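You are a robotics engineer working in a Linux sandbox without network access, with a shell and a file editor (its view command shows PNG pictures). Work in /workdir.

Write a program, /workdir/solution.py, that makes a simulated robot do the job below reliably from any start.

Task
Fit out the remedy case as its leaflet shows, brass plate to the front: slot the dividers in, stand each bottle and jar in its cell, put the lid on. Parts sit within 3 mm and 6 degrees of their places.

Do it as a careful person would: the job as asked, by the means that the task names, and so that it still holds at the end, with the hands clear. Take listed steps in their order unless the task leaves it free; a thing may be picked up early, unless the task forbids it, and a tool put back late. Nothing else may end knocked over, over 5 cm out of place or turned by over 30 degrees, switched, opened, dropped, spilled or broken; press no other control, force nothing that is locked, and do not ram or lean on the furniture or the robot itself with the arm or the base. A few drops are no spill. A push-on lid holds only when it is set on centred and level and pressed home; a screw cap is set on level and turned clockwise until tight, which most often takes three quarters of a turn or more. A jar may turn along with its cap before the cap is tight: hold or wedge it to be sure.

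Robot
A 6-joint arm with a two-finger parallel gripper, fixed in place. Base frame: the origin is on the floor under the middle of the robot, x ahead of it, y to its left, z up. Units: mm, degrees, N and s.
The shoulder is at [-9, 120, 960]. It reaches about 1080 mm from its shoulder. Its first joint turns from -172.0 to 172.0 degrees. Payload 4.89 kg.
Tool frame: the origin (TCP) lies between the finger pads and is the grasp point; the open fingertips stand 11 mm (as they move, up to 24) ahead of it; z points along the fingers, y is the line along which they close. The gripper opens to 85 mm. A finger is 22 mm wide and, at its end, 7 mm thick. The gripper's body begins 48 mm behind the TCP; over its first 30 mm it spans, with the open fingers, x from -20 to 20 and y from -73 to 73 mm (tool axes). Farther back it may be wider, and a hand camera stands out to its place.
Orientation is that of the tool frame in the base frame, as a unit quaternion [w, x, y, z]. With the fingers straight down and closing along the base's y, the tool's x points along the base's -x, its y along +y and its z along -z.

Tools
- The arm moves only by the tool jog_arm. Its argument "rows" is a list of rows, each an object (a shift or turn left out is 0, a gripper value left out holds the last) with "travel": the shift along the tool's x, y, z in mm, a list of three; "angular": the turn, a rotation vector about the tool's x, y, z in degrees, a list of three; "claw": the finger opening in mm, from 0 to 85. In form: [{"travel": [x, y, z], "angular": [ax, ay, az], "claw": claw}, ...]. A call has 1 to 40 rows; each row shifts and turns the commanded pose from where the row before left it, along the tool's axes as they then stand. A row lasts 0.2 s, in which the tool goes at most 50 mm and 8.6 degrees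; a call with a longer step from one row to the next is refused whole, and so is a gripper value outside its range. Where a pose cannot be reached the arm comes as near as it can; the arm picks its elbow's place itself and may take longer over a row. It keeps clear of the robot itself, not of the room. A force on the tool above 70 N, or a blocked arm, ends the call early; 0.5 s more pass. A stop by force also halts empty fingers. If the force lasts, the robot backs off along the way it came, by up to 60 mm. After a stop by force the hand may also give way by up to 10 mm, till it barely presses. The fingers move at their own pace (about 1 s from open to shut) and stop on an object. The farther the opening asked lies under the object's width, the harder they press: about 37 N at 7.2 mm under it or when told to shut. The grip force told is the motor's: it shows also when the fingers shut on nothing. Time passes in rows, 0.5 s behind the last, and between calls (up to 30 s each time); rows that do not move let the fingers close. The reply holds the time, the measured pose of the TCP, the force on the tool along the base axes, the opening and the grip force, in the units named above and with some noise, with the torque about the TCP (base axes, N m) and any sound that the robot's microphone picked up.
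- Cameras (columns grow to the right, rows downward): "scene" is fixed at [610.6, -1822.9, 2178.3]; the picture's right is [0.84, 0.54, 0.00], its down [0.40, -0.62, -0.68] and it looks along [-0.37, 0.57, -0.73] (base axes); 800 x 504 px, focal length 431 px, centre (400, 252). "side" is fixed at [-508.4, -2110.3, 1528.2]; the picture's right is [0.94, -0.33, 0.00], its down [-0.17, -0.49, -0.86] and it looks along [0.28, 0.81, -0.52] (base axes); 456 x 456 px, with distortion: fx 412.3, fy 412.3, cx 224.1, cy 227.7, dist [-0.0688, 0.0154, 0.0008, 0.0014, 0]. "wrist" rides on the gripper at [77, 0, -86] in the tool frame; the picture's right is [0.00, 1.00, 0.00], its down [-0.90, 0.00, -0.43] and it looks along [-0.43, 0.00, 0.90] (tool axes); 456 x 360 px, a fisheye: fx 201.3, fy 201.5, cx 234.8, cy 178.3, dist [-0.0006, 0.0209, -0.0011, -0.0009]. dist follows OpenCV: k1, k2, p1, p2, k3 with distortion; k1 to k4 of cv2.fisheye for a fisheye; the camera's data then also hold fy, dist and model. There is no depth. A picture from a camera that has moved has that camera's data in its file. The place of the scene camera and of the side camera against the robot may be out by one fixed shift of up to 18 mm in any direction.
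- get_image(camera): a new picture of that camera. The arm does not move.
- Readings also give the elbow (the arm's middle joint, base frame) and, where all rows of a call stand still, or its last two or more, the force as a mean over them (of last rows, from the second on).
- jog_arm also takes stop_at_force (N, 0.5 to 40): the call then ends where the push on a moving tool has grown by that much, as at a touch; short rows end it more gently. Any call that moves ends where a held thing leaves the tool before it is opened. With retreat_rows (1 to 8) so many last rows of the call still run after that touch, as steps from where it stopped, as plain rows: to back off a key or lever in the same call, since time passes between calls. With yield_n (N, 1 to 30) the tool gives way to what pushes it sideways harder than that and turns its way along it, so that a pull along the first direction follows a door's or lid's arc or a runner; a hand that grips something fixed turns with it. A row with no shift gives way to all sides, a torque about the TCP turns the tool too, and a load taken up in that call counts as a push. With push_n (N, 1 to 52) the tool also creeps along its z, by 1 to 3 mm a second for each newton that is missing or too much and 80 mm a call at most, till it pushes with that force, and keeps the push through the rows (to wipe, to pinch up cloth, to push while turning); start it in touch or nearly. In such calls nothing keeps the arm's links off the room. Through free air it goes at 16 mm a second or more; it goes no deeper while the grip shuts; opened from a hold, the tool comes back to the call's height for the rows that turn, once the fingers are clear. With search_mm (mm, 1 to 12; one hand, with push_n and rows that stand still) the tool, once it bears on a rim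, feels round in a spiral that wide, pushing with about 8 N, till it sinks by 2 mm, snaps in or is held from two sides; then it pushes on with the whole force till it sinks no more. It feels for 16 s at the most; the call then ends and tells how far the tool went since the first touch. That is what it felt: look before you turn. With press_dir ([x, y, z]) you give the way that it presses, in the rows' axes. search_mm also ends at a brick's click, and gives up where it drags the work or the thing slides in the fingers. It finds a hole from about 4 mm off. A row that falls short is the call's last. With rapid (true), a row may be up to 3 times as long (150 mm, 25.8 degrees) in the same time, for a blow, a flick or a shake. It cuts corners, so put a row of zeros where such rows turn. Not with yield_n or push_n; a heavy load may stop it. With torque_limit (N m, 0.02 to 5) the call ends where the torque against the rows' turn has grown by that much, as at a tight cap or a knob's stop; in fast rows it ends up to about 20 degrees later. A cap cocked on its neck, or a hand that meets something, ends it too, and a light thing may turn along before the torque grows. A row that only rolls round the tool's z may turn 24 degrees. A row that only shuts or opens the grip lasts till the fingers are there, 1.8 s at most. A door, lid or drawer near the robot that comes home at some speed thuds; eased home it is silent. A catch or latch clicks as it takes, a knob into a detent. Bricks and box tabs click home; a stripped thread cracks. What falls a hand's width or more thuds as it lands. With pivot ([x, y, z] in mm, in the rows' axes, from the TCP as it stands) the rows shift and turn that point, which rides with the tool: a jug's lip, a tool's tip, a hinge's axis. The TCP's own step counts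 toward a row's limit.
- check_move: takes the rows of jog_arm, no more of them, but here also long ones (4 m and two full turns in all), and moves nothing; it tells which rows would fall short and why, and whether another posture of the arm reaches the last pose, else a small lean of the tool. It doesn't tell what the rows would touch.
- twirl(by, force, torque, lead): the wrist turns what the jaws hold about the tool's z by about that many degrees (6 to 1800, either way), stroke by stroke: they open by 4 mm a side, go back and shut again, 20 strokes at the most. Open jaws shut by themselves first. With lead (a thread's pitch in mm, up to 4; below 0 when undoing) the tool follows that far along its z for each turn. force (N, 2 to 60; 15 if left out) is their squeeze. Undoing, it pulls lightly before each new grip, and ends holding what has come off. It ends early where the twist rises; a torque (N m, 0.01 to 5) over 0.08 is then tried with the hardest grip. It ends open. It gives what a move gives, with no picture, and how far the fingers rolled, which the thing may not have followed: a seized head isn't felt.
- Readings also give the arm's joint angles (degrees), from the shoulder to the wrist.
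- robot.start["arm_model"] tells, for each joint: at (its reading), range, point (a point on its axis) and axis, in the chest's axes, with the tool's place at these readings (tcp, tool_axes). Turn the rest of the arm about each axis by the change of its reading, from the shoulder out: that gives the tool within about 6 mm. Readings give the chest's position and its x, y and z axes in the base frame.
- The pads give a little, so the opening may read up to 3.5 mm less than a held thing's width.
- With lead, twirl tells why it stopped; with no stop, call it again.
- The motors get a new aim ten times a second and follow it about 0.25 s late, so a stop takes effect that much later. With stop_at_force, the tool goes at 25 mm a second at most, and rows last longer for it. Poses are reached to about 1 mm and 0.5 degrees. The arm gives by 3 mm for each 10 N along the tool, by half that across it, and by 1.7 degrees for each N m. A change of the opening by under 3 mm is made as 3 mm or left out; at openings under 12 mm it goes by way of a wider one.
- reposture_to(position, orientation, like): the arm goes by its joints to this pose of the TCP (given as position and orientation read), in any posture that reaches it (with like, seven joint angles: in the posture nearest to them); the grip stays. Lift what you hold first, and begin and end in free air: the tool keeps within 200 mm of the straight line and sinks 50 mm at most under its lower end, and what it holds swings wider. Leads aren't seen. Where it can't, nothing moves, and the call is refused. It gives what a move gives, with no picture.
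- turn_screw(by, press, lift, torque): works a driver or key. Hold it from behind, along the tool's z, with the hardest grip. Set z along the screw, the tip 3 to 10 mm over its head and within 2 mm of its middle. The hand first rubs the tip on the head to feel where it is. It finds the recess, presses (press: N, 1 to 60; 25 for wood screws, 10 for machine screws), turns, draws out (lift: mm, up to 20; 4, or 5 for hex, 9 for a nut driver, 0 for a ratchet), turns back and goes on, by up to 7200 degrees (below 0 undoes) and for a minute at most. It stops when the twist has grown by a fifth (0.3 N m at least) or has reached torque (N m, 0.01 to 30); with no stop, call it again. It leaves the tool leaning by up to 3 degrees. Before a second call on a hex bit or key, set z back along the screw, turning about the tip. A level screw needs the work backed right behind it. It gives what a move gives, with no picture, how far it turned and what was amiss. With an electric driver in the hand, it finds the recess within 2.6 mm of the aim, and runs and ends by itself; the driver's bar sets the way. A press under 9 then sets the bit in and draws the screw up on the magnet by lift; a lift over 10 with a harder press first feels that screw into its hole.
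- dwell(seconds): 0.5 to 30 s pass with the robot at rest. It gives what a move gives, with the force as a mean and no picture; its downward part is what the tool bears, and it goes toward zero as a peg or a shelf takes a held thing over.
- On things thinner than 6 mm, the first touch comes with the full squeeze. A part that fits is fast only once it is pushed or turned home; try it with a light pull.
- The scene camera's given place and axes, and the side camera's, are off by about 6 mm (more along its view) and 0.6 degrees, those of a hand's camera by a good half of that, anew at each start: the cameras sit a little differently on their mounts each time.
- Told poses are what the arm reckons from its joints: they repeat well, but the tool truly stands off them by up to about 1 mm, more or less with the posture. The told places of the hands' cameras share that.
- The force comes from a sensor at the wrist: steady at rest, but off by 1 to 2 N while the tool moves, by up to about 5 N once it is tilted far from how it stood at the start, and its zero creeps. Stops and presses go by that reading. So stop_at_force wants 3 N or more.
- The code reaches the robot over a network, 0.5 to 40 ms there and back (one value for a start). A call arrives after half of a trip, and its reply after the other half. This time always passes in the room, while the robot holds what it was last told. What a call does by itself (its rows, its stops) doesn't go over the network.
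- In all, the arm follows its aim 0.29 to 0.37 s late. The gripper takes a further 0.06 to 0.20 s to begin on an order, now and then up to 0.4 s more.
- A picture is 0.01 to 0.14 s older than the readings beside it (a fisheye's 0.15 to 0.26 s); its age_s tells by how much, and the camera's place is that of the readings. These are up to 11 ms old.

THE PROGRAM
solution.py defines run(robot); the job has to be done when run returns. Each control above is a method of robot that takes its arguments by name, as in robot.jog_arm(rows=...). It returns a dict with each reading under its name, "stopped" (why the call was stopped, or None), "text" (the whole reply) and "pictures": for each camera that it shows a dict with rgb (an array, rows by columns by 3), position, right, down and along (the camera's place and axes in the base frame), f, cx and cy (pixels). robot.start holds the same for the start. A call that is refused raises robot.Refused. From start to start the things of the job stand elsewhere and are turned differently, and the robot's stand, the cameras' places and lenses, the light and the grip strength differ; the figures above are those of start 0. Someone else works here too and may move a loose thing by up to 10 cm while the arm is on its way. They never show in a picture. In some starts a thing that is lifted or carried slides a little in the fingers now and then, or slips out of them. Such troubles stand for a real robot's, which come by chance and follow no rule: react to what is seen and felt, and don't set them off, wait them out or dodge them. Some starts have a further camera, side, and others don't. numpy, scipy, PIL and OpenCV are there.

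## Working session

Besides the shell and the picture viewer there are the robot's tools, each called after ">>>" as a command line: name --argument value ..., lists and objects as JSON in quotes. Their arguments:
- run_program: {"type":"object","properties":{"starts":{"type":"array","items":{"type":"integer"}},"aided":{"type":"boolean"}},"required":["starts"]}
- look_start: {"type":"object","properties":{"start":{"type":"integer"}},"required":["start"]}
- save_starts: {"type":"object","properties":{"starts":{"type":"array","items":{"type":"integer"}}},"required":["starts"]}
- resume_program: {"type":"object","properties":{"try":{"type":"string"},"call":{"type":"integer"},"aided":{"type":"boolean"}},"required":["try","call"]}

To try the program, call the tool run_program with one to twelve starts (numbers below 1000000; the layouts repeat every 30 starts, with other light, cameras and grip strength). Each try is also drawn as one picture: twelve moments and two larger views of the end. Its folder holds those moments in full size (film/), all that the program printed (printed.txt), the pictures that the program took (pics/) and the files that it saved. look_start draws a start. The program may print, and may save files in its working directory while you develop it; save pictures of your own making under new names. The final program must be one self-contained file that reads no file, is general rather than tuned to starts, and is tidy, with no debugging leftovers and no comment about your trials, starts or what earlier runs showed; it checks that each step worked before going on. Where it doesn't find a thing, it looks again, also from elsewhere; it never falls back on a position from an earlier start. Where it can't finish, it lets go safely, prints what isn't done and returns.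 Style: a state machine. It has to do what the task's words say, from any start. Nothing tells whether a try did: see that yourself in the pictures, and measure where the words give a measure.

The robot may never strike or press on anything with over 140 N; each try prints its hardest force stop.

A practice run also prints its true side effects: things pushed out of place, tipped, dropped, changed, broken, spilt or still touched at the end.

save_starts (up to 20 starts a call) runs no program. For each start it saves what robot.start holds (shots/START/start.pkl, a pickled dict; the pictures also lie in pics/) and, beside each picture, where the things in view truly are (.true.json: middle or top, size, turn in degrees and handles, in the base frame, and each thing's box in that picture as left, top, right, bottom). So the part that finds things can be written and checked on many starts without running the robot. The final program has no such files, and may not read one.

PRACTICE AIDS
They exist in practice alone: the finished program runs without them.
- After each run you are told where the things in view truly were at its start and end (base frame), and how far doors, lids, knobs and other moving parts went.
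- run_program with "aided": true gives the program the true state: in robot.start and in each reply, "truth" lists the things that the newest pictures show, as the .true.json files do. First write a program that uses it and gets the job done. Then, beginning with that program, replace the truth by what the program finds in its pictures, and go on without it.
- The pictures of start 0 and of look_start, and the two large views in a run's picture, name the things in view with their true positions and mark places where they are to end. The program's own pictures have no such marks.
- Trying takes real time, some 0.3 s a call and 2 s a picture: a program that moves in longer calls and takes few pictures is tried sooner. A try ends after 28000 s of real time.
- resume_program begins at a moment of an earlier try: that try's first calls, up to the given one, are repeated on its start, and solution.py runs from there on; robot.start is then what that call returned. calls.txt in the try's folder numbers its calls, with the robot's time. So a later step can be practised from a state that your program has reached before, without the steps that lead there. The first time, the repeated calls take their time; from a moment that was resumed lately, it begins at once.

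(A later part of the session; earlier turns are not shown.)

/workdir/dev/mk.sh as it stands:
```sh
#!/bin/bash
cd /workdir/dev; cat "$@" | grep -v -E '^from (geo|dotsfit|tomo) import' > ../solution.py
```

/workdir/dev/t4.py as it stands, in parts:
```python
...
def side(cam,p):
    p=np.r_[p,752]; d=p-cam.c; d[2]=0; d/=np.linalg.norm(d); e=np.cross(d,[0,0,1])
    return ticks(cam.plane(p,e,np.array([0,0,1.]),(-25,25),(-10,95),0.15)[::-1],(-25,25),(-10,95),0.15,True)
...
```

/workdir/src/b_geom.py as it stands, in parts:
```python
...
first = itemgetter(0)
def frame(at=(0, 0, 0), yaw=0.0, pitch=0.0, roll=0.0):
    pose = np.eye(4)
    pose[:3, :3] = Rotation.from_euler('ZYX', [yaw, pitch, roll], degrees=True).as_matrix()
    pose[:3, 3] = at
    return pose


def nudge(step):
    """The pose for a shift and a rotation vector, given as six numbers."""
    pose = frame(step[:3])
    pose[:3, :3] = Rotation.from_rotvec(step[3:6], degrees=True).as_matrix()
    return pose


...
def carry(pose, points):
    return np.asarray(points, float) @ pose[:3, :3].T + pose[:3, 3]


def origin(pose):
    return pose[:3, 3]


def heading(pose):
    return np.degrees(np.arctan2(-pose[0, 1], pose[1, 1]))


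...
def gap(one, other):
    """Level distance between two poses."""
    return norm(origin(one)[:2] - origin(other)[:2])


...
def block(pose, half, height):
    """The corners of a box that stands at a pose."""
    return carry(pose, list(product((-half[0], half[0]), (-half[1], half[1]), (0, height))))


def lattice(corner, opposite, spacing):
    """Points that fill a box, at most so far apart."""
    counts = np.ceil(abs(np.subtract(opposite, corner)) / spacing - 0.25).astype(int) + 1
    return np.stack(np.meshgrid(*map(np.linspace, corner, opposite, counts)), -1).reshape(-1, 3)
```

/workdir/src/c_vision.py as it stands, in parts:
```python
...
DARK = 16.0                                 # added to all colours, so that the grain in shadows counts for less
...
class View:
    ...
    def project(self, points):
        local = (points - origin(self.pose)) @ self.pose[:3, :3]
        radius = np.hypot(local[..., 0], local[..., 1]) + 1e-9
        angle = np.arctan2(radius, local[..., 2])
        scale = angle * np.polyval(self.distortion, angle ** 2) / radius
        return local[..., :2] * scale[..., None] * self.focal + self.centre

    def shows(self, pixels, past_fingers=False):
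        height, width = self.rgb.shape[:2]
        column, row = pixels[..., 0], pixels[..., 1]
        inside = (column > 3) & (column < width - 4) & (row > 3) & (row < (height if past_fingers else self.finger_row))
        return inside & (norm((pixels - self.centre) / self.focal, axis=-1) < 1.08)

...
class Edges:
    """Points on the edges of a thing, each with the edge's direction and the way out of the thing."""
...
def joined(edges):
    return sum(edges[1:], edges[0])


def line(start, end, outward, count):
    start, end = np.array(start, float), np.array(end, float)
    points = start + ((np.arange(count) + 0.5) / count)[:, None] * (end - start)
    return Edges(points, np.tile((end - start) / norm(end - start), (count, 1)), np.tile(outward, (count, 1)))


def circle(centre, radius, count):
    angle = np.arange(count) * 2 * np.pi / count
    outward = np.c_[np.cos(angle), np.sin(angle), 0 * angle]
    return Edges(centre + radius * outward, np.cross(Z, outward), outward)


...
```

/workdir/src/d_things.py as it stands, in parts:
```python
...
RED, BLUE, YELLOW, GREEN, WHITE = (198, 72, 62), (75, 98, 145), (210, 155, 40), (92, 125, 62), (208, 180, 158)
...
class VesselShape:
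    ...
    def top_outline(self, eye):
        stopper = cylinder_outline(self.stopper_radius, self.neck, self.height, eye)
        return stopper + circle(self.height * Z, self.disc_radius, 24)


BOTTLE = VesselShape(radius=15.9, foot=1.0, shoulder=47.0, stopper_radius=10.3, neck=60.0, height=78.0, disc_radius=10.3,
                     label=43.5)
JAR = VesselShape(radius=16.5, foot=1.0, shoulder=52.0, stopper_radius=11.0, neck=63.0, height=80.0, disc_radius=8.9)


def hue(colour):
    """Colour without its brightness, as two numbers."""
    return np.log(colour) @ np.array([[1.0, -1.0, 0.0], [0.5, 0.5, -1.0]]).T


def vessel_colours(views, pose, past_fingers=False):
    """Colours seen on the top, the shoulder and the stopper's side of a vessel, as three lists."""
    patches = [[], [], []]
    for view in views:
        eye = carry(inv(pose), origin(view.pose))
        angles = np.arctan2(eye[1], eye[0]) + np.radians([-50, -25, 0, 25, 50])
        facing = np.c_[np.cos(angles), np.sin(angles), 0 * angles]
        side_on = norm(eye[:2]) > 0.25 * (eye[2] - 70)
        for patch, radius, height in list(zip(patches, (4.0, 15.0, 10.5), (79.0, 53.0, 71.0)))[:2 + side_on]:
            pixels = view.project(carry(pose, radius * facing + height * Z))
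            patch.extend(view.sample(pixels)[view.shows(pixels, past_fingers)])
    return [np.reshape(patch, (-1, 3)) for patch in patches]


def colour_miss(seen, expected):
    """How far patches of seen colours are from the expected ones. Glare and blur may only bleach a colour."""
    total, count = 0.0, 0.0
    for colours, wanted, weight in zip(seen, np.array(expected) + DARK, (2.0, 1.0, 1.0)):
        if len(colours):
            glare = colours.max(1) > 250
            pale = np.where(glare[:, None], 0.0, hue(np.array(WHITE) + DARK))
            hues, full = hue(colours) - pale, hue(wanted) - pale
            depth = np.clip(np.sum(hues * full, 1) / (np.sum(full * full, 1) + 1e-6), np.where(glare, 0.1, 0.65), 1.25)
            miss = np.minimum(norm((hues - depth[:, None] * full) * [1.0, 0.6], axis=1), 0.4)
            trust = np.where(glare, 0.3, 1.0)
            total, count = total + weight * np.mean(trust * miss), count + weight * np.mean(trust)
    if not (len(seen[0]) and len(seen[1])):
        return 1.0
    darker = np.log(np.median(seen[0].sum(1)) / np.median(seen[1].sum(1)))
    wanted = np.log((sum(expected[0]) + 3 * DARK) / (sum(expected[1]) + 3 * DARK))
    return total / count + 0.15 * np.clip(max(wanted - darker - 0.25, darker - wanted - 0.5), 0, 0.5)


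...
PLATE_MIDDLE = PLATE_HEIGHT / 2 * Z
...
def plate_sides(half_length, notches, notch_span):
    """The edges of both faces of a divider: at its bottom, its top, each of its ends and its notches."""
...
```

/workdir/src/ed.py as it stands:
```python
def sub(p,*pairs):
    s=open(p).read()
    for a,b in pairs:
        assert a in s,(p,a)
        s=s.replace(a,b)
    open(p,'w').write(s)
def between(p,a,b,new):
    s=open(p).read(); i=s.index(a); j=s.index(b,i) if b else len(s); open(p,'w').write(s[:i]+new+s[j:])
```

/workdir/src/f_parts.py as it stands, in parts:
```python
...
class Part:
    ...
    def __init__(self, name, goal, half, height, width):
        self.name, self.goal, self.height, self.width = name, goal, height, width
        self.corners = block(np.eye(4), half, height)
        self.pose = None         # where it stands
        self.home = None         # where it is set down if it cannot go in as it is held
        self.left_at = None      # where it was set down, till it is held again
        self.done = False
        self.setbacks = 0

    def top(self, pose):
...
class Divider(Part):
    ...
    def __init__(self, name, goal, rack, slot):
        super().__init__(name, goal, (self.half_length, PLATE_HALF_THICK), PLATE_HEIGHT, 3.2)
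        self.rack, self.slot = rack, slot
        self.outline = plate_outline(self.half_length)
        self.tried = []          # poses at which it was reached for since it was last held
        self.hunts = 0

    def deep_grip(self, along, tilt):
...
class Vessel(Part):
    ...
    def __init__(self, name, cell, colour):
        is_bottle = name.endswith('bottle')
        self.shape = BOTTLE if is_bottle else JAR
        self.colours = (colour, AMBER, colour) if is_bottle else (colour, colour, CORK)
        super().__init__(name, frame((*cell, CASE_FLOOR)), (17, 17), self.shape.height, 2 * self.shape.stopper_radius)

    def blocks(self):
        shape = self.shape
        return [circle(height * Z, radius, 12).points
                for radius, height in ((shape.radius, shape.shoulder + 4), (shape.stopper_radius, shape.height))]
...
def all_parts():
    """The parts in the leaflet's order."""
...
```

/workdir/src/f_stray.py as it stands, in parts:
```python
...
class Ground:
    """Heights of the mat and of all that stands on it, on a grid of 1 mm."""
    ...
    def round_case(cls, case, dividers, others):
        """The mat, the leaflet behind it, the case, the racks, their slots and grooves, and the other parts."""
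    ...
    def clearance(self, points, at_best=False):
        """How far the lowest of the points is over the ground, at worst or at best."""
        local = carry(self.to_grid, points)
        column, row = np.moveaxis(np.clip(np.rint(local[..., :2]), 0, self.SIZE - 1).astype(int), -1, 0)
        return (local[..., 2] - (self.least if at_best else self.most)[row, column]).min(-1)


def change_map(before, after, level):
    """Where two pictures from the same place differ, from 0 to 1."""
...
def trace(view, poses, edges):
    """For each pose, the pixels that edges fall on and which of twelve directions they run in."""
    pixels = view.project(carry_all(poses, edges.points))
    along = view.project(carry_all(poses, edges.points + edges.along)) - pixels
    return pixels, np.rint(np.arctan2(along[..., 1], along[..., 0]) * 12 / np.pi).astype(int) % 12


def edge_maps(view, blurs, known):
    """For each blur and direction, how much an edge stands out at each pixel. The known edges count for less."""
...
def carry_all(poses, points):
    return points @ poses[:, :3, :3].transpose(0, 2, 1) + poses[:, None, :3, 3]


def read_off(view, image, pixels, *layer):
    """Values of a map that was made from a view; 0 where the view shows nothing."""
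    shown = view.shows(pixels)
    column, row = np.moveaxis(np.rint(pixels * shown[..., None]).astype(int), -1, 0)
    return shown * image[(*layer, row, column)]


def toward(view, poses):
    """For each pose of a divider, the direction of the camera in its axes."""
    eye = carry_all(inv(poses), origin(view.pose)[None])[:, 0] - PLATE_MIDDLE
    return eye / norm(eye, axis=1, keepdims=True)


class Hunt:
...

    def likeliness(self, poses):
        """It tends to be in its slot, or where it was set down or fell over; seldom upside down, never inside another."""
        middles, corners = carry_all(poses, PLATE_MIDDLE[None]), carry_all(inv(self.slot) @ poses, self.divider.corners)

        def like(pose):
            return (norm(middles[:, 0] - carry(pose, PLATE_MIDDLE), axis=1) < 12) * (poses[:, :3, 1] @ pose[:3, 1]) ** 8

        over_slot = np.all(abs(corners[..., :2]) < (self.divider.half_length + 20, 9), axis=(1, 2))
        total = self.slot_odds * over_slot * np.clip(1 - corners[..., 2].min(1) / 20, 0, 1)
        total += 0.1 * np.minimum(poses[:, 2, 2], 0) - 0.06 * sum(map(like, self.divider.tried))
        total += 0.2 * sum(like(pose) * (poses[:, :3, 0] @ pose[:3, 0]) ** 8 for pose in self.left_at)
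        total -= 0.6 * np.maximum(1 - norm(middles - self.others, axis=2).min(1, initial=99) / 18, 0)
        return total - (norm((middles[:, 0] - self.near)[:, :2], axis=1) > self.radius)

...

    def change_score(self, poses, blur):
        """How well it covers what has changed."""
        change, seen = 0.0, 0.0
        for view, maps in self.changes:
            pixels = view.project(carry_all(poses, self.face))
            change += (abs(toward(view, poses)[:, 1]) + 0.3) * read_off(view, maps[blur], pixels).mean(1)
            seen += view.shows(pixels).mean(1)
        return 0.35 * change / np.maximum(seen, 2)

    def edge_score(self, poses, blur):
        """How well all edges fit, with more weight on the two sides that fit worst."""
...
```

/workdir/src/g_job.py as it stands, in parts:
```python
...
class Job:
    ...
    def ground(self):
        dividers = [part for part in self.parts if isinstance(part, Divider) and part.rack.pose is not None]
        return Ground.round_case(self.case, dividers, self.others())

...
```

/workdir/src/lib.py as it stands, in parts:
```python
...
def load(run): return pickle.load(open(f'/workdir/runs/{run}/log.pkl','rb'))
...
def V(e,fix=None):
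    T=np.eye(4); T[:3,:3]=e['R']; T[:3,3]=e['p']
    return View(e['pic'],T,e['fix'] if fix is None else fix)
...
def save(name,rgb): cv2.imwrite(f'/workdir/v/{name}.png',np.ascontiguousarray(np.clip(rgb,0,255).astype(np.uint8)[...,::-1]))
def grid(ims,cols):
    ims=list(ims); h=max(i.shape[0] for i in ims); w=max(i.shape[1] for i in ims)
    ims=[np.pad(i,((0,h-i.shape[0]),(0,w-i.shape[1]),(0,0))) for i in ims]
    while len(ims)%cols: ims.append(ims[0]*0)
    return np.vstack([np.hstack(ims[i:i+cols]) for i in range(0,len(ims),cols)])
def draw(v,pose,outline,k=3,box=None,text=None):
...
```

```bash
cd /workdir/src; cp [a-g]_*.py ../bak6/; python - <<'E'
from ed import *
sub('d_things.py',('''def colour_miss(seen, expected):
    """How far patches of seen colours are from the expected ones. Glare and blur may only bleach a colour."""
    total, count = 0.0, 0.0
    for colours, wanted, weight in zip(seen, np.array(expected) + DARK, (2.0, 1.0, 1.0)):
        if len(colours):
            glare = colours.max(1) > 250
            pale = np.where(glare[:, None], 0.0, hue(np.array(WHITE) + DARK))
            hues, full = hue(colours) - pale, hue(wanted) - pale
            depth = np.clip(np.sum(hues * full, 1) / (np.sum(full * full, 1) + 1e-6), np.where(glare, 0.1, 0.65), 1.25)
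            miss = np.minimum(norm((hues - depth[:, None] * full) * [1.0, 0.6], axis=1), 0.4)
            trust = np.where(glare, 0.3, 1.0)
''','''def hue_miss(colours, wanted):
    """How far each seen colour is from the wanted one, and how far it can be trusted. Glare and blur may only bleach it."""
    glare = colours.max(-1) > 250
    pale = np.where(glare[..., None], 0.0, hue(np.array(WHITE) + DARK))
    hues, full = hue(colours) - pale, hue(np.array(wanted) + DARK) - pale
    depth = np.clip(np.sum(hues * full, -1) / (np.sum(full * full, -1) + 1e-6), np.where(glare, 0.1, 0.65), 1.25)
    return np.minimum(norm((hues - depth[..., None] * full) * [1.0, 0.6], axis=-1), 0.4), np.where(glare, 0.3, 1.0)


def colour_miss(seen, expected):
    """How far patches of seen colours are from the expected ones."""
    total, count = 0.0, 0.0
    for colours, wanted, weight in zip(seen, expected, (2.0, 1.0, 1.0)):
        if len(colours):
            miss, trust = hue_miss(colours, wanted)
'''))
between('f_stray.py','def toward(view, poses):','    def likeliness(self','''def toward(view, poses, middle):
    """For each pose of a part, the direction from its middle to the camera, in its own axes."""
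    eye = carry_all(inv(poses), origin(view.pose)[None])[:, 0] - middle
    return eye / norm(eye, axis=1, keepdims=True)


class Hunt:
    """Finds a part that may lie anywhere and anyhow: tries many poses, and improves on the best ones."""
    COARSE, MEDIUM, FINE = BLURS = (2.5, 1.2, 0.6)
    ATTITUDES: tuple    # for each way to lie: how widely yaw, pitch and roll are spread, and the roll in the middle
    RADIUS: float       # how far it is looked for from its last known place, till that has failed twice
    LEAST, SURE = 0.15, 0.45     # scores

    def __init__(self, part, others, ground, views, likely):
        self.part, self.ground, self.likely = part, ground, likely
        self.others = np.vstack([carry(other.pose, other.core) for other in others] + [np.zeros(3)])
        self.near, self.radius = carry(part.pose, part.middle), self.RADIUS if len(part.tried) < 2 else np.inf
        self.random = np.random.default_rng(part.hunts)
        self.pictures, self.wide_count = [(view, self.maps(view)) for view in views], len(views)
        spots = carry(ground.middle, lattice((-210, -500, -10), (230, 500, 110), 5.0))
        spots = spots[norm((spots - self.near)[:, :2], axis=1) < self.radius]
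        spots = spots[ground.clearance(spots[:, None], at_best=True) > part.half.min() - 3]
        self.poses = self.guesses(spots[np.argsort(-self.promise(spots))[:2500]])

    def maps(self, view):
        return edge_maps(view, self.BLURS, self.ground.edges())

    def guesses(self, spots):
        """Good poses near the likely ones and, in each attitude, on the ground at the spots."""
        scatter = [nudge(step) for step in self.random.normal(0, (6, 2, 4, 6, 5, 1), (1000, 6))]
        groups = [pose @ scatter for pose in self.likely]
        for spread, roll in self.ATTITUDES:
            angles = self.random.normal((heading(self.likely[0]), 0, roll), spread, (5000, 3))
            angles[::2, 0] += 180
            poses = np.tile(np.eye(4), (len(angles), 1, 1))
            poses[:, :3, :3] = Rotation.from_euler('ZYX', angles, degrees=True).as_matrix()
            poses[:, :3, 3] = self.random.choice(spots, len(poses))
            poses = poses @ frame(-self.part.middle)
            skins = carry_all(poses, self.part.skin)
            poses[:, 2, 3] -= np.clip(0, self.ground.clearance(skins), self.ground.clearance(skins, at_best=True)) - 1
            groups.append(poses)
        poses = np.vstack([self.climb(poses, (120, 5.0, 4, self.COARSE), (30, 3.0, 8, self.COARSE),
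                                      (10, 2.0, 10, self.MEDIUM)) for poses in groups])
        return self.best(np.vstack([poses, poses @ frame(2 * self.part.middle, roll=180)]), self.MEDIUM)

    def places(self):
        """The likeliest places, to be looked at from close by."""
        places = []
        for place in carry_all(self.poses, self.part.middle[None])[:, 0]:
            if norm((place - self.near)[:2]) < self.radius and all(norm(place - other) > 70 for other in places):
                places.append(place)
        return places[:2]

    def refine(self, place, views):
        """With views of a place from close by: the best score, and its pose."""
        self.pictures[self.wide_count:] = [(view, self.maps(view)) for view in views]
        poses = np.vstack([self.poses, self.guesses(self.random.normal(place, 30, (2500, 3)))])
        poses = self.climb(poses, (60, 2.0, 12, self.MEDIUM), (16, 1.0, 20, self.FINE), (4, 0.4, 20, self.FINE))
        return self.score(poses, self.FINE)[0], poses[0]

    def best(self, poses, blur):
        """The poses from the best to the worst, without those that are much like a better one."""
        poses = poses[np.argsort(-self.score(poses, blur))]
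        marks = carry_all(poses, self.part.landmarks).reshape(len(poses), -1)
        return poses[np.sort(np.unique(marks // (4 * blur), axis=0, return_index=True)[1])]

    def climb(self, poses, *stages):
        """In each stage, keep so many poses and try steps of such a size on them. Gives the best pose first."""
        middle, half = self.part.middle, self.part.half
        for keep, size, rounds, blur in stages:
            poses = self.best(poses, blur)[:keep]
            for _ in range(rounds):
                steps = self.random.normal(0, size, (6 * len(poses), 6)) * self.random.integers(0, 2, (6 * len(poses), 6))
                steps[::6] = 0
                turns = Rotation.from_rotvec(steps[:, 3:] / np.maximum(np.roll(half, 1), np.roll(half, 2)))
                pivots = middle + self.random.uniform(-1, 1, (len(steps), 3)) * half
                tries = np.tile(np.eye(4), (len(steps), 1, 1))
                tries[:, :3, :3], tries[:, :3, 3] = turns.as_matrix(), steps[:, :3] + pivots - turns.apply(pivots)
                tries = np.repeat(poses, 6, axis=0) @ tries
                scores = self.score(tries, blur).reshape(-1, 6)
                poses = tries[scores.argmax(1) + 6 * np.arange(len(poses))][np.argsort(-scores.max(1))]
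        return poses

    def score(self, poses, blur):
        """It lies steadily, within the radius, and not inside another part."""
        middles = carry_all(poses, self.part.middle[None])
        overlap = np.maximum(1 - norm(middles - self.others, axis=2).min(1) / (16.5 + self.part.half.min()), 0)
        return self.steadiness(poses) - 0.6 * overlap - (norm((middles[:, 0] - self.near)[:, :2], axis=1) > self.radius)

    def steadiness(self, poses):
        """It neither sinks into the ground nor floats, and it is borne on all sides of its middle."""
        points = carry_all(poses, self.part.skin)
        gaps = self.ground.clearance(points[:, :, None])
        sunk, aloft = -self.ground.clearance(points, at_best=True) - 1.0, np.maximum(gaps.min(1) - 2.5, 0)
        outward = (points - carry_all(poses, self.part.middle[None])) @ circle(0, 1, 8).outward.T
        borne = (outward - 5 * np.maximum(gaps - aloft[:, None] - 3.5, 0)[..., None]).max(1).min(1)
        return -0.01 * (np.maximum(sunk, 0) + aloft + np.clip(-borne - 3, 0, 10))


class VesselHunt(Hunt):
    """A bottle or jar shows by its colour and its edges."""
    ATTITUDES = (((180, 2, 2), 0), ((180, 0, 2), 90), ((180, 0, 25), 90), ((180, 0, 180), 0))
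    RADIUS = 200.0

    def __init__(self, part, others, ground, views):
        self.edges, self.patches = part.shape.side_edges(), part.shape.patches()
        super().__init__(part, others, ground, views, [part.pose, ground.middle @ part.goal])
        self.wide_count = 0

    def maps(self, view):
        """Beside the edges, where the picture has the vessel's colour and where it is darker than round about."""
        miss, trust = hue_miss(view.rgb, self.part.colours[0])
        grey = np.log(view.rgb.mean(-1))
        shades = np.float32([(1 + trust) / 2 * np.exp(-(miss / 0.17) ** 2),
                             np.clip(ndimage.grey_closing(grey, 19) - grey, 0, 0.8)])
        return {blur: (edges, ndimage.gaussian_filter(shades, (0, blur + 0.5, blur + 0.5)))
                for blur, edges in super().maps(view).items()}

    def promise(self, spots):
        total, seen = 0.0, 0.0
        for view, maps in self.pictures:
            marks, pixels = np.tensordot((1.0, self.part.colours[0] == WHITE), maps[self.FINE][1], 1), view.project(spots)
            total += read_off(view, cv2.GaussianBlur(marks, (0, 0), 5) - cv2.GaussianBlur(marks, (0, 0), 15), pixels)
            seen += view.shows(pixels)
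        return total / np.maximum(seen, 2) - (self.ground.clearance(spots[:, None]) > 45)

    def score(self, poses, blur):
        """Its edges and patches are turned toward each camera. Views from nearby count for more."""
        points, facing, signs = self.patches
        total, seen = 0.0, 0.0
        for view, maps in self.pictures:
            eye = toward(view, poses, self.part.middle)
            turn = np.tile(np.eye(4), (len(poses), 1, 1))
            turn[:, :3, :3] = Rotation.from_rotvec(np.arctan2(eye[:, 1:2], eye[:, :1]) * Z).as_matrix()
            shown, eye = poses @ turn, np.einsum('nij,ni->nj', turn[:, :3, :3], eye)
            edge_map, shades = maps[blur]
            edges = read_off(view, edge_map, *trace(view, shown, self.edges)) * np.clip(2 * eye @ self.edges.outward.T, 0, 1)
            pixels = view.project(carry_all(shown, points))
            shading = sum(sign * read_off(view, shade, pixels) for sign, shade in zip(signs.T, shades))
            nearness = (300 / norm(poses[:, :3, 3] - origin(view.pose), axis=1)) ** 3
            total += nearness * (edges.mean(1) + np.mean(shading * np.clip(2 * eye @ facing.T - 0.4, 0, 1), 1))
            seen += nearness * view.shows(pixels).mean(1)
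        return super().score(poses, blur) + total / np.maximum(seen, 1.0)


class DividerHunt(Hunt):
    """A divider is pale and thin. It shows by its edges, and by what has changed since it was picked up."""
    ATTITUDES = (((6, 12, 4), 0), ((180, 3, 2), 0), ((180, 180, 5), 0), ((180, 180, 180), 0), ((180, 1, 1), 90),
                 ((6, 6, 90), 90))
    RADIUS = 140.0

    def __init__(self, part, others, ground, views, before):
        self.slot, left = part.rack.pose @ part.slot, part.left_at
        self.left_at = [] if left is None else [left @ frame(roll=roll) for roll in (0, 90, -90) if left[2, 2] > 0.9 or not roll]
        sides = plate_sides(part.half_length, part.notches, part.notch_span)
        self.edges = joined(sides)
        self.on_side = np.repeat(np.eye(len(sides)), [len(side.points) for side in sides], axis=0)
        self.changes, vacated = [], []
        for old, new in zip(before, views):
            change = change_map(old, new, origin(ground.middle)[2] + 25)
            pixels = new.project(carry(self.slot, lattice((-part.half[0] - 3, -4, 8), (part.half[0] + 3, 4, 42), 3.0)))
            vacated.extend(read_off(new, change, pixels)[new.shows(pixels)])
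            cv2.fillConvexPoly(change, cv2.convexHull(np.rint(pixels).astype(np.int32)), 0.5)
            self.changes.append((new, {blur: cv2.GaussianBlur(change - 0.5, (0, 0), blur) for blur in self.BLURS}))
        self.slot_odds = np.clip(0.62 - np.mean(vacated), 0.04, 0.3)
        super().__init__(part, others, ground, views, [self.slot, part.pose, *self.left_at[1:]])

    def promise(self, spots):
        change = sum(read_off(view, cv2.GaussianBlur(maps[self.FINE] + 0.4, (0, 0), 5), view.project(spots))
                     for view, maps in self.changes)
        return change - 9 * np.any(abs(carry(inv(self.ground.middle), spots)[:, :2] - (40, 120)) > (190, 280), axis=1)

    def score(self, poses, blur):
        return super().score(poses, blur) + self.likeliness(poses) + self.change_score(poses, blur) + self.edge_score(poses, blur)

''')
between('f_stray.py','    def likeliness(self','    def change_score(','''    def likeliness(self, poses):
        """It tends to be in its slot, or where it was set down or fell over from there. It is seldom upside down."""
        middles, corners = carry_all(poses, PLATE_MIDDLE[None]), carry_all(inv(self.slot) @ poses, self.part.corners)

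        def like(pose):
            return (norm(middles[:, 0] - carry(pose, PLATE_MIDDLE), axis=1) < 12) * (poses[:, :3, 1] @ pose[:3, 1]) ** 8

        over_slot = np.all(abs(corners[..., :2]) < (self.part.half_length + 20, 9), axis=(1, 2))
        total = self.slot_odds * over_slot * np.clip(1 - corners[..., 2].min(1) / 20, 0, 1)
        total += 0.1 * np.minimum(poses[:, 2, 2], 0) - 0.06 * sum(map(like, self.part.tried))
        return total + 0.2 * sum(like(pose) * (poses[:, :3, 0] @ pose[:3, 0]) ** 8 for pose in self.left_at)

''')
sub('f_stray.py',('carry_all(poses, self.face)','carry_all(poses, self.part.face)'),('toward(view, poses)','toward(view, poses, PLATE_MIDDLE)'))
sub('f_parts.py',('''        self.corners = block(np.eye(4), half, height)
''','''        self.middle, self.half = height / 2 * Z, np.r_[half, height / 2]
        self.corners = block(np.eye(4), half, height)
        self.landmarks = self.corners[[0, 1, 4]]     # points that tell its poses apart
        self.core = self.middle[None]                # points deep inside it
'''),('''        self.setbacks = 0
''','''        self.tried = []          # poses at which it was hunted down in vain since it was last held
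        self.setbacks = self.hunts = 0
'''),
('''        self.tried = []          # poses at which it was reached for since it was last held
        self.hunts = 0
''','''        half = self.half * (1, 0, 1)
        self.core = self.middle + lattice((10 - half[0]) * X, (half[0] - 10) * X, 10.0)
        self.face = self.middle + lattice(1 - half, half - 1, 11.0) * (1, 0, 1)
        self.skin = np.vstack([self.middle + lattice(half * start, half * end, 5.0) for start, end in
                               ((-1, X - Z), (-1, Z - X), (X - Z, 1), (Z - X, 1))] + [self.face])
'''),
('''self.shape.height, 2 * self.shape.stopper_radius)
''','''self.shape.height, 2 * self.shape.stopper_radius)
        self.landmarks = self.core = np.outer((10, 40, 70), Z)
        self.skin = np.vstack([circle(height * Z, self.shape.radius_at(height), 16).points
                               for height in np.linspace(0, self.height, 11)])
'''))
sub('d_things.py',('''        return stopper + circle(self.height * Z, self.disc_radius, 24)
''','''        return stopper + circle(self.height * Z, self.disc_radius, 24)

    def radius_at(self, height):
        return np.interp(height, (self.shoulder, self.neck), (self.radius, self.stopper_radius))

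    def side_edges(self):
        """Its edges as seen from the side of x, each with the direction from which it shows as its way out."""
        edges = [line((0, way * self.radius_at(low), low), (0, way * self.radius_at(high), high), X, count)
                 for way, (low, high, count) in product((-1, 1), ((0, self.shoulder, 7), (self.neck, self.height, 3)))]
        arcs = [(0, 1, X), (self.neck, 1, X + Z), (self.height, 1, X + Z), (0, -1, -Z), (self.height, -1, Z)]
        for height, way, facing in arcs + ([(7, 1, X), (self.label, 1, X)] if self.label else []):
            ring = circle(height * Z, self.radius_at(height), 12)
            edges.append(Edges(ring.points, ring.along, np.tile(facing, (12, 1)))[way * ring.outward[:, 0] > 0.1])
        return joined(edges)

    def patches(self):
        """Points on and round it as seen from that side, whence each shows, and how its colour and darkness count there."""
        bands = ((13, 1, 0), (25, 1, 0), (37, 1, 0))
        bands += ((3, -0.3, 0.7), (51, -0.7, 1.5), (69, 1, 0)) if self.label else ((4, 0.5, -0.5), (51, 1, -1), (72, -1, 0))
        patches = [(self.radius_at(height) * carry(frame(yaw=yaw), X) + height * Z, X, signs)
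                   for (height, *signs), yaw in product(bands, (-35, 0, 35))]
        patches += [((0, way * (self.radius_at(height) + 5), height), X + Z * (height < 50), (-1, 0))
                    for way, height in product((-1, 1), (8, 24, 40, 72))]
        patches += [((0, 0, self.height), Z, (5, 0)), ((0, 0, -14), X, (-1, 0)), ((0, 0, self.height + 12), X, (-1, 0))]
        return [np.array(each, float) for each in zip(*patches)]
'''))
E
cat > t_vh.py <<'E'
import sys
exec(open('lib.py').read())
cv2.setNumThreads(1)
cl=functools.lru_cache(1)(load)
def cases():
    out=[]
    for f in sorted(glob.glob('/workdir/runs/02[89]*/cases.pkl')):
        out+=[(f.split('/')[3],c) for c in pickle.load(open(f,'rb')) if c['truth']['centre'][2]>700]
    return out
def setup(run,c):
    parts=all_parts(); parts[0].rack.pose,parts[4].rack.pose=c['racks']
    for p,(pose,done) in zip(parts,c['parts']): p.pose,p.done=pose,done
    part=parts[c['n']]; others=[p for p in parts if p is not part and p.pose is not None and norm(carry(p.pose,p.middle)-c['truth']['centre'])>8]
    return part,others,Ground.round_case(c['case'],parts[:5],others)
def one(k):
    run,c=CS[k]; L=cl(run); part,others,G=setup(run,c); t=c['truth']; part.hunts=SEED; t0=time.time()
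    if part.pose is None or norm((origin(part.pose)-t['centre'])[:2])>180 or WIDE: part.pose=c['case']; part.tried=[np.eye(4)]*2
    views=[V(e) for e in L[slice(*c['sweep'])]]
    if not part.tried: views=sorted(views,key=lambda v:gap(v.pose,part.pose))[:5]
    H=(LidHunt if c['n']==15 else VesselHunt)(part,others,G,views); pl=H.places(); rank=[i for i,p in enumerate(pl) if norm(p-t['centre'])<45]
    s0=H.score(H.poses,H.MEDIUM); d=norm(carry_all(H.poses,part.middle[None])[:,0]-t['centre'],axis=1)
    cv=[V(e) for e in L[slice(*c['close'])]]
    q,P=H.refine(pl[rank[0]] if rank else np.array(t['centre']),cv); e=carry(P,part.middle)-t['centre']; dt=np.degrees(np.arccos(np.clip(P[2,2],-1,1)))-t['tilt']
    pickle.dump(P,open(f'/workdir/dev/vf_{run}_{c["n"]}_{c["sweep"][0]}.pkl','wb'))
    ok=rank==[0] and norm(e)<4 and abs(dt)<8
    big=c['n']==15
    im=draw(cv[1],P,Edges(part.skin[::3],0,0) if big else line((0,0,0),(0,0,part.height),X,8)+circle(part.height*Z,10,12),1 if big else 2,(260,200) if big else (90,76),'%d %.2f'%(k,q))
    return ok,'%d %s %s %s t%d rank %s wide %.2f/%.2f q %.2f e %s dt %.0f %.0fs'%(k,run[-3:],part.name[:6],np.rint(carry(inv(c['case']),t['centre'])).astype(int),t['tilt'],rank,s0[d<20].max(initial=-1),s0[d>60].max(initial=-1),q,np.rint(e).astype(int),dt,time.time()-t0),im,q,s0[d>60].max(initial=-1)
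if __name__=='__main__':
    SEED=int(sys.argv[1]); WIDE=SEED>=100; CS=cases(); ks=eval(sys.argv[2]) if len(sys.argv)>2 else range(len(CS))
    from multiprocessing import Pool
    r=Pool(2).map(one,ks,4); print(sum(x[0] for x in r),'of',len(r),'q',np.percentile([x[3] for x in r],[0,10,50,90]),'false',np.percentile([x[4] for x in r],[10,50,90,100]))
    for x in r:
        if not x[0] or len(r)<9: print(x[1])
    save('a',grid([x[2] for x in r],min(len(r),9 if r[0][2].shape[1]<200 else 6)))
E
time python t_vh.py 0
```

```text
41 of 52 q [0.26 0.35 0.54 0.82] false [-0.74  0.24  0.32  0.4 ]
0 157 arnica [ -42 -286   39] t0 rank [] wide -1.00/0.26 q 0.42 e [1 1 1] dt 1 16s
2 157 yarrow [-119 -348   39] t0 rank [1] wide 0.35/0.36 q 0.40 e [1 1 1] dt 2 16s
4 157 marigo [ -55 -337   40] t0 rank [1] wide 0.24/0.25 q 0.31 e [-63 -90 -30] dt 108 15s
5 157 sage j [-107 -230   40] t0 rank [] wide 0.20/0.31 q 0.49 e [   2 -190  -31] dt 103 15s
6 157 rose j [21 77 50] t0 rank [] wide -1.00/0.36 q 0.33 e [-39 -22  17] dt 66 22s
7 157 linden [ -36 -210   40] t0 rank [] wide -1.00/0.23 q 0.35 e [  4 -74   0] dt 1 15s
21 163 yarrow [-118 -294   16] t90 rank [] wide -1.00/0.30 q 0.53 e [0 0 0] dt -0 15s
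30 164 rose j [20 77 50] t0 rank [1] wide 0.22/0.30 q 0.26 e [-22   3  13] dt 37 19s
36 165 rose j [-20 -43  50] t0 rank [0] wide 0.26/0.18 q 0.27 e [-2 -8 27] dt 28 14s
43 166 sage j [-16  52  76] t34 rank [] wide 0.35/0.36 q 0.43 e [-2 -3  3] dt 6 14s
51 t92 linden [ -62 -208   40] t0 rank [0] wide 0.36/0.35 q 0.45 e [-75  42 -21] dt 91 12s
real	6m45.130s
user	12m26.554s
sys	0m17.908s
```

```bash
cd /workdir; ls; ls -la src; wc -l src/*.py; cat src/mk.sh; cat src/a_head.py src/b_geom.py
```

```text
bak4
bak5
bak6
dev
pics
runs
shots
solution.py
src
start0
v
total 376
drwxr-xr-x  2 agent agent  4096 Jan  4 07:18 .
drwxr-xr-x 12 agent agent  4096 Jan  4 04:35 ..
-rw-r--r--  1 agent agent   248 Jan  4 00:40 W.npy
-rw-r--r--  1 agent agent   717 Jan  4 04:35 a_head.py
-rw-r--r--  1 agent agent  2057 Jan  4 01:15 b_geom.py
-rw-r--r--  1 agent agent 12860 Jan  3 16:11 c_vision.py
-rw-r--r--  1 agent agent  2784 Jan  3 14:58 cals.pkl
-rw-r--r--  1 agent agent   362 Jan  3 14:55 cals.py
-rw-r--r--  1 agent agent 14347 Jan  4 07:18 d_things.py
-rw-r--r--  1 agent agent  8267 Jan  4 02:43 e_arm.py
-rw-r--r--  1 agent agent   268 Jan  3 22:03 ed.py
-rw-r--r--  1 agent agent   128 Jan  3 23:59 f2.sh
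-rw-r--r--  1 agent agent 12099 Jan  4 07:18 f_parts.py
-rw-r--r--  1 agent agent 27066 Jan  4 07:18 f_stray.py
-rw-r--r--  1 agent agent 23377 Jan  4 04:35 g_job.py
-rw-r--r--  1 agent agent    62 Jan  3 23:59 hard.txt
-rw-r--r--  1 agent agent  3260 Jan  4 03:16 lib.py
-rwxr-xr-x  1 agent agent   137 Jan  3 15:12 mk.sh
-rw-r--r--  1 agent agent   191 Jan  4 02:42 more_cases.txt
-rw-r--r--  1 agent agent   740 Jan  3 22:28 rec.py
-rw-r--r--  1 agent agent  1661 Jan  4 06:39 summ.py
-rw-r--r--  1 agent agent   852 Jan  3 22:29 t_a.py
-rw-r--r--  1 agent agent   352 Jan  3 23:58 t_board.py
-rw-r--r--  1 agent agent   298 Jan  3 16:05 t_c1.py
-rw-r--r--  1 agent agent  1025 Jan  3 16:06 t_c2.py
-rw-r--r--  1 agent agent  1658 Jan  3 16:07 t_c3.py
-rw-r--r--  1 agent agent  1346 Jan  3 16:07 t_c4.py
-rw-r--r--  1 agent agent   664 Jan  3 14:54 t_cal.py
-rw-r--r--  1 agent agent   570 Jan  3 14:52 t_case.py
-rw-r--r--  1 agent agent   467 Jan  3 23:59 t_chg.py
-rw-r--r--  1 agent agent  1474 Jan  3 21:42 t_d.py
-rw-r--r--  1 agent agent  1366 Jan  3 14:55 t_dims.py
-rw-r--r--  1 agent agent  1992 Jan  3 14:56 t_dims2.py
-rw-r--r--  1 agent agent   985 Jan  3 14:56 t_dims3.py
-rw-r--r--  1 agent agent  5543 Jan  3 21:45 t_f0.py
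-rw-r--r--  1 agent agent  2468 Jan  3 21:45 t_f1.py
-rw-r--r--  1 agent agent  1627 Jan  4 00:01 t_f2.py
-rw-r--r--  1 agent agent  1172 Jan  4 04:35 t_f3.py
-rw-r--r--  1 agent agent   687 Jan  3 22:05 t_f4.py
-rw-r--r--  1 agent agent  1902 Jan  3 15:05 t_h.py
-rw-r--r--  1 agent agent   520 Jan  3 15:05 t_h2.py
-rw-r--r--  1 agent agent   684 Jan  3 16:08 t_l1.py
-rw-r--r--  1 agent agent   905 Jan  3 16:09 t_l2.py
-rw-r--r--  1 agent agent   789 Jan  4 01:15 t_leaf.py
-rw-r--r--  1 agent agent   993 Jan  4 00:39 t_learn.py
-rw-r--r--  1 agent agent  1003 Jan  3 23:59 t_list.py
-rw-r--r--  1 agent agent   606 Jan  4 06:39 t_ly.py
-rw-r--r--  1 agent agent  3665 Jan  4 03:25 t_mine.py
-rw-r--r--  1 agent agent   864 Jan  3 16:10 t_p1.py
-rw-r--r--  1 agent agent   341 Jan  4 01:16 t_ph.py
-rw-r--r--  1 agent agent   705 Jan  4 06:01 t_pl.py
-rw-r--r--  1 agent agent   796 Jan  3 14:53 t_prof.py
-rw-r--r--  1 agent agent  1067 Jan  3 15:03 t_r.py
-rw-r--r--  1 agent agent   737 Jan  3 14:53 t_scan.py
-rw-r--r--  1 agent agent   561 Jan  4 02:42 t_show.py
-rw-r--r--  1 agent agent   783 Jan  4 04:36 t_up.py
-rw-r--r--  1 agent agent   664 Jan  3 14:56 t_v1.py
-rw-r--r--  1 agent agent  1485 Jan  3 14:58 t_v2.py
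-rw-r--r--  1 agent agent  1012 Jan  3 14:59 t_v3.py
-rw-r--r--  1 agent agent   579 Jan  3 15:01 t_v4.py
-rw-r--r--  1 agent agent  1739 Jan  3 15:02 t_v5.py
-rw-r--r--  1 agent agent  1448 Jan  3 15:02 t_v6.py
-rw-r--r--  1 agent agent  1807 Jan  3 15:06 t_v7.py
-rw-r--r--  1 agent agent   630 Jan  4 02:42 t_vac.py
-rw-r--r--  1 agent agent  2632 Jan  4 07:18 t_vh.py
-rw-r--r--  1 agent agent  6554 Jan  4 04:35 x_dev.py
-rw-r--r--  1 agent agent  1373 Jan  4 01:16 x_drop.py
-rw-r--r--  1 agent agent   370 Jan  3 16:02 x_peek.py
-rw-r--r--  1 agent agent   823 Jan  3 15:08 x_reach.py
-rw-r--r--  1 agent agent  1864 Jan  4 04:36 x_up.py
-rw-r--r--  1 agent agent  2677 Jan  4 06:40 x_vdata.py
    18 src/a_head.py
    70 src/b_geom.py
   247 src/c_vision.py
     9 src/cals.py
   268 src/d_things.py
   188 src/e_arm.py
     8 src/ed.py
   253 src/f_parts.py
   461 src/f_stray.py
   509 src/g_job.py
    53 src/lib.py
    12 src/rec.py
    22 src/summ.py
    13 src/t_a.py
     9 src/t_board.py
     8 src/t_c1.py
    18 src/t_c2.py
    27 src/t_c3.py
    25 src/t_c4.py
    12 src/t_cal.py
    11 src/t_case.py
    10 src/t_chg.py
    20 src/t_d.py
    22 src/t_dims.py
    32 src/t_dims2.py
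    19 src/t_dims3.py
    91 src/t_f0.py
    31 src/t_f1.py
    25 src/t_f2.py
    20 src/t_f3.py
    11 src/t_f4.py
    29 src/t_h.py
     9 src/t_h2.py
     9 src/t_l1.py
    13 src/t_l2.py
    10 src/t_leaf.py
    13 src/t_learn.py
    19 src/t_list.py
    12 src/t_ly.py
    56 src/t_mine.py
    14 src/t_p1.py
    10 src/t_ph.py
    15 src/t_pl.py
    14 src/t_prof.py
    15 src/t_r.py
    13 src/t_scan.py
    10 src/t_show.py
    10 src/t_up.py
    11 src/t_v1.py
    28 src/t_v2.py
    15 src/t_v3.py
    12 src/t_v4.py
    28 src/t_v5.py
    24 src/t_v6.py
    30 src/t_v7.py
    10 src/t_vac.py
    35 src/t_vh.py
   104 src/x_dev.py
    23 src/x_drop.py
     9 src/x_peek.py
    18 src/x_reach.py
    32 src/x_up.py
    50 src/x_vdata.py
  3222 total
#!/bin/bash
cd /workdir/src; cat [a-g]_*.py "$@" > ../solution.py; python -c "import ast;ast.parse(open('/workdir/solution.py').read())"
"""Fit out the remedy case: short dividers, long divider, bottles, jars, lid.

Everything is found with the wrist camera, by matching known outlines to the edges in its pictures.
Poses are 4 x 4 matrices in the base frame; units are mm, degrees and N. A thing's own frame has its
origin in the middle of its underside, z up. The case's x points from its brass plate to its back.
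"""
from dataclasses import dataclass
from functools import cache
from itertools import islice, product
from operator import itemgetter

import cv2
import numpy as np
from numpy.linalg import inv, norm
from scipy import ndimage
from scipy.optimize import least_squares, linear_sum_assignment
from scipy.spatial.transform import Rotation


# ---------------------------------------------------------------------------------------------- poses

X, Y, Z = np.eye(3)
first = itemgetter(0)


def frame(at=(0, 0, 0), yaw=0.0, pitch=0.0, roll=0.0):
    pose = np.eye(4)
    pose[:3, :3] = Rotation.from_euler('ZYX', [yaw, pitch, roll], degrees=True).as_matrix()
    pose[:3, 3] = at
    return pose


def nudge(step):
    """The pose for a shift and a rotation vector, given as six numbers."""
    pose = frame(step[:3])
    pose[:3, :3] = Rotation.from_rotvec(step[3:6], degrees=True).as_matrix()
    return pose


def difference(start, end):
    """Shift and rotation vector that lead from one pose to another, in the first one's axes."""
    step = inv(start) @ end
    return np.r_[step[:3, 3], Rotation.from_matrix(step[:3, :3]).as_rotvec(degrees=True)]


def halfway(start, end):
    return start @ nudge(difference(start, end) / 2)


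def carry(pose, points):
    return np.asarray(points, float) @ pose[:3, :3].T + pose[:3, 3]


def origin(pose):
    return pose[:3, 3]


def heading(pose):
    return np.degrees(np.arctan2(-pose[0, 1], pose[1, 1]))


def raised(pose, by):
    return frame(by * Z) @ pose


def turned(pose, rotation, pivot):
    return nudge(np.r_[pivot, rotation]) @ frame(-pivot) @ pose


def gap(one, other):
    """Level distance between two poses."""
    return norm(origin(one)[:2] - origin(other)[:2])


def hand(at, yaw=0.0, tilt=0.0, roll=0.0):
    """Tool pose with the fingers down. A positive tilt lowers the camera's side."""
    return frame(at, yaw, -tilt, roll) @ np.diag([-1.0, 1.0, -1.0, 1.0])


def block(pose, half, height):
    """The corners of a box that stands at a pose."""
    return carry(pose, list(product((-half[0], half[0]), (-half[1], half[1]), (0, height))))


def lattice(corner, opposite, spacing):
    """Points that fill a box, at most so far apart."""
    counts = np.ceil(abs(np.subtract(opposite, corner)) / spacing - 0.25).astype(int) + 1
    return np.stack(np.meshgrid(*map(np.linspace, corner, opposite, counts)), -1).reshape(-1, 3)
```

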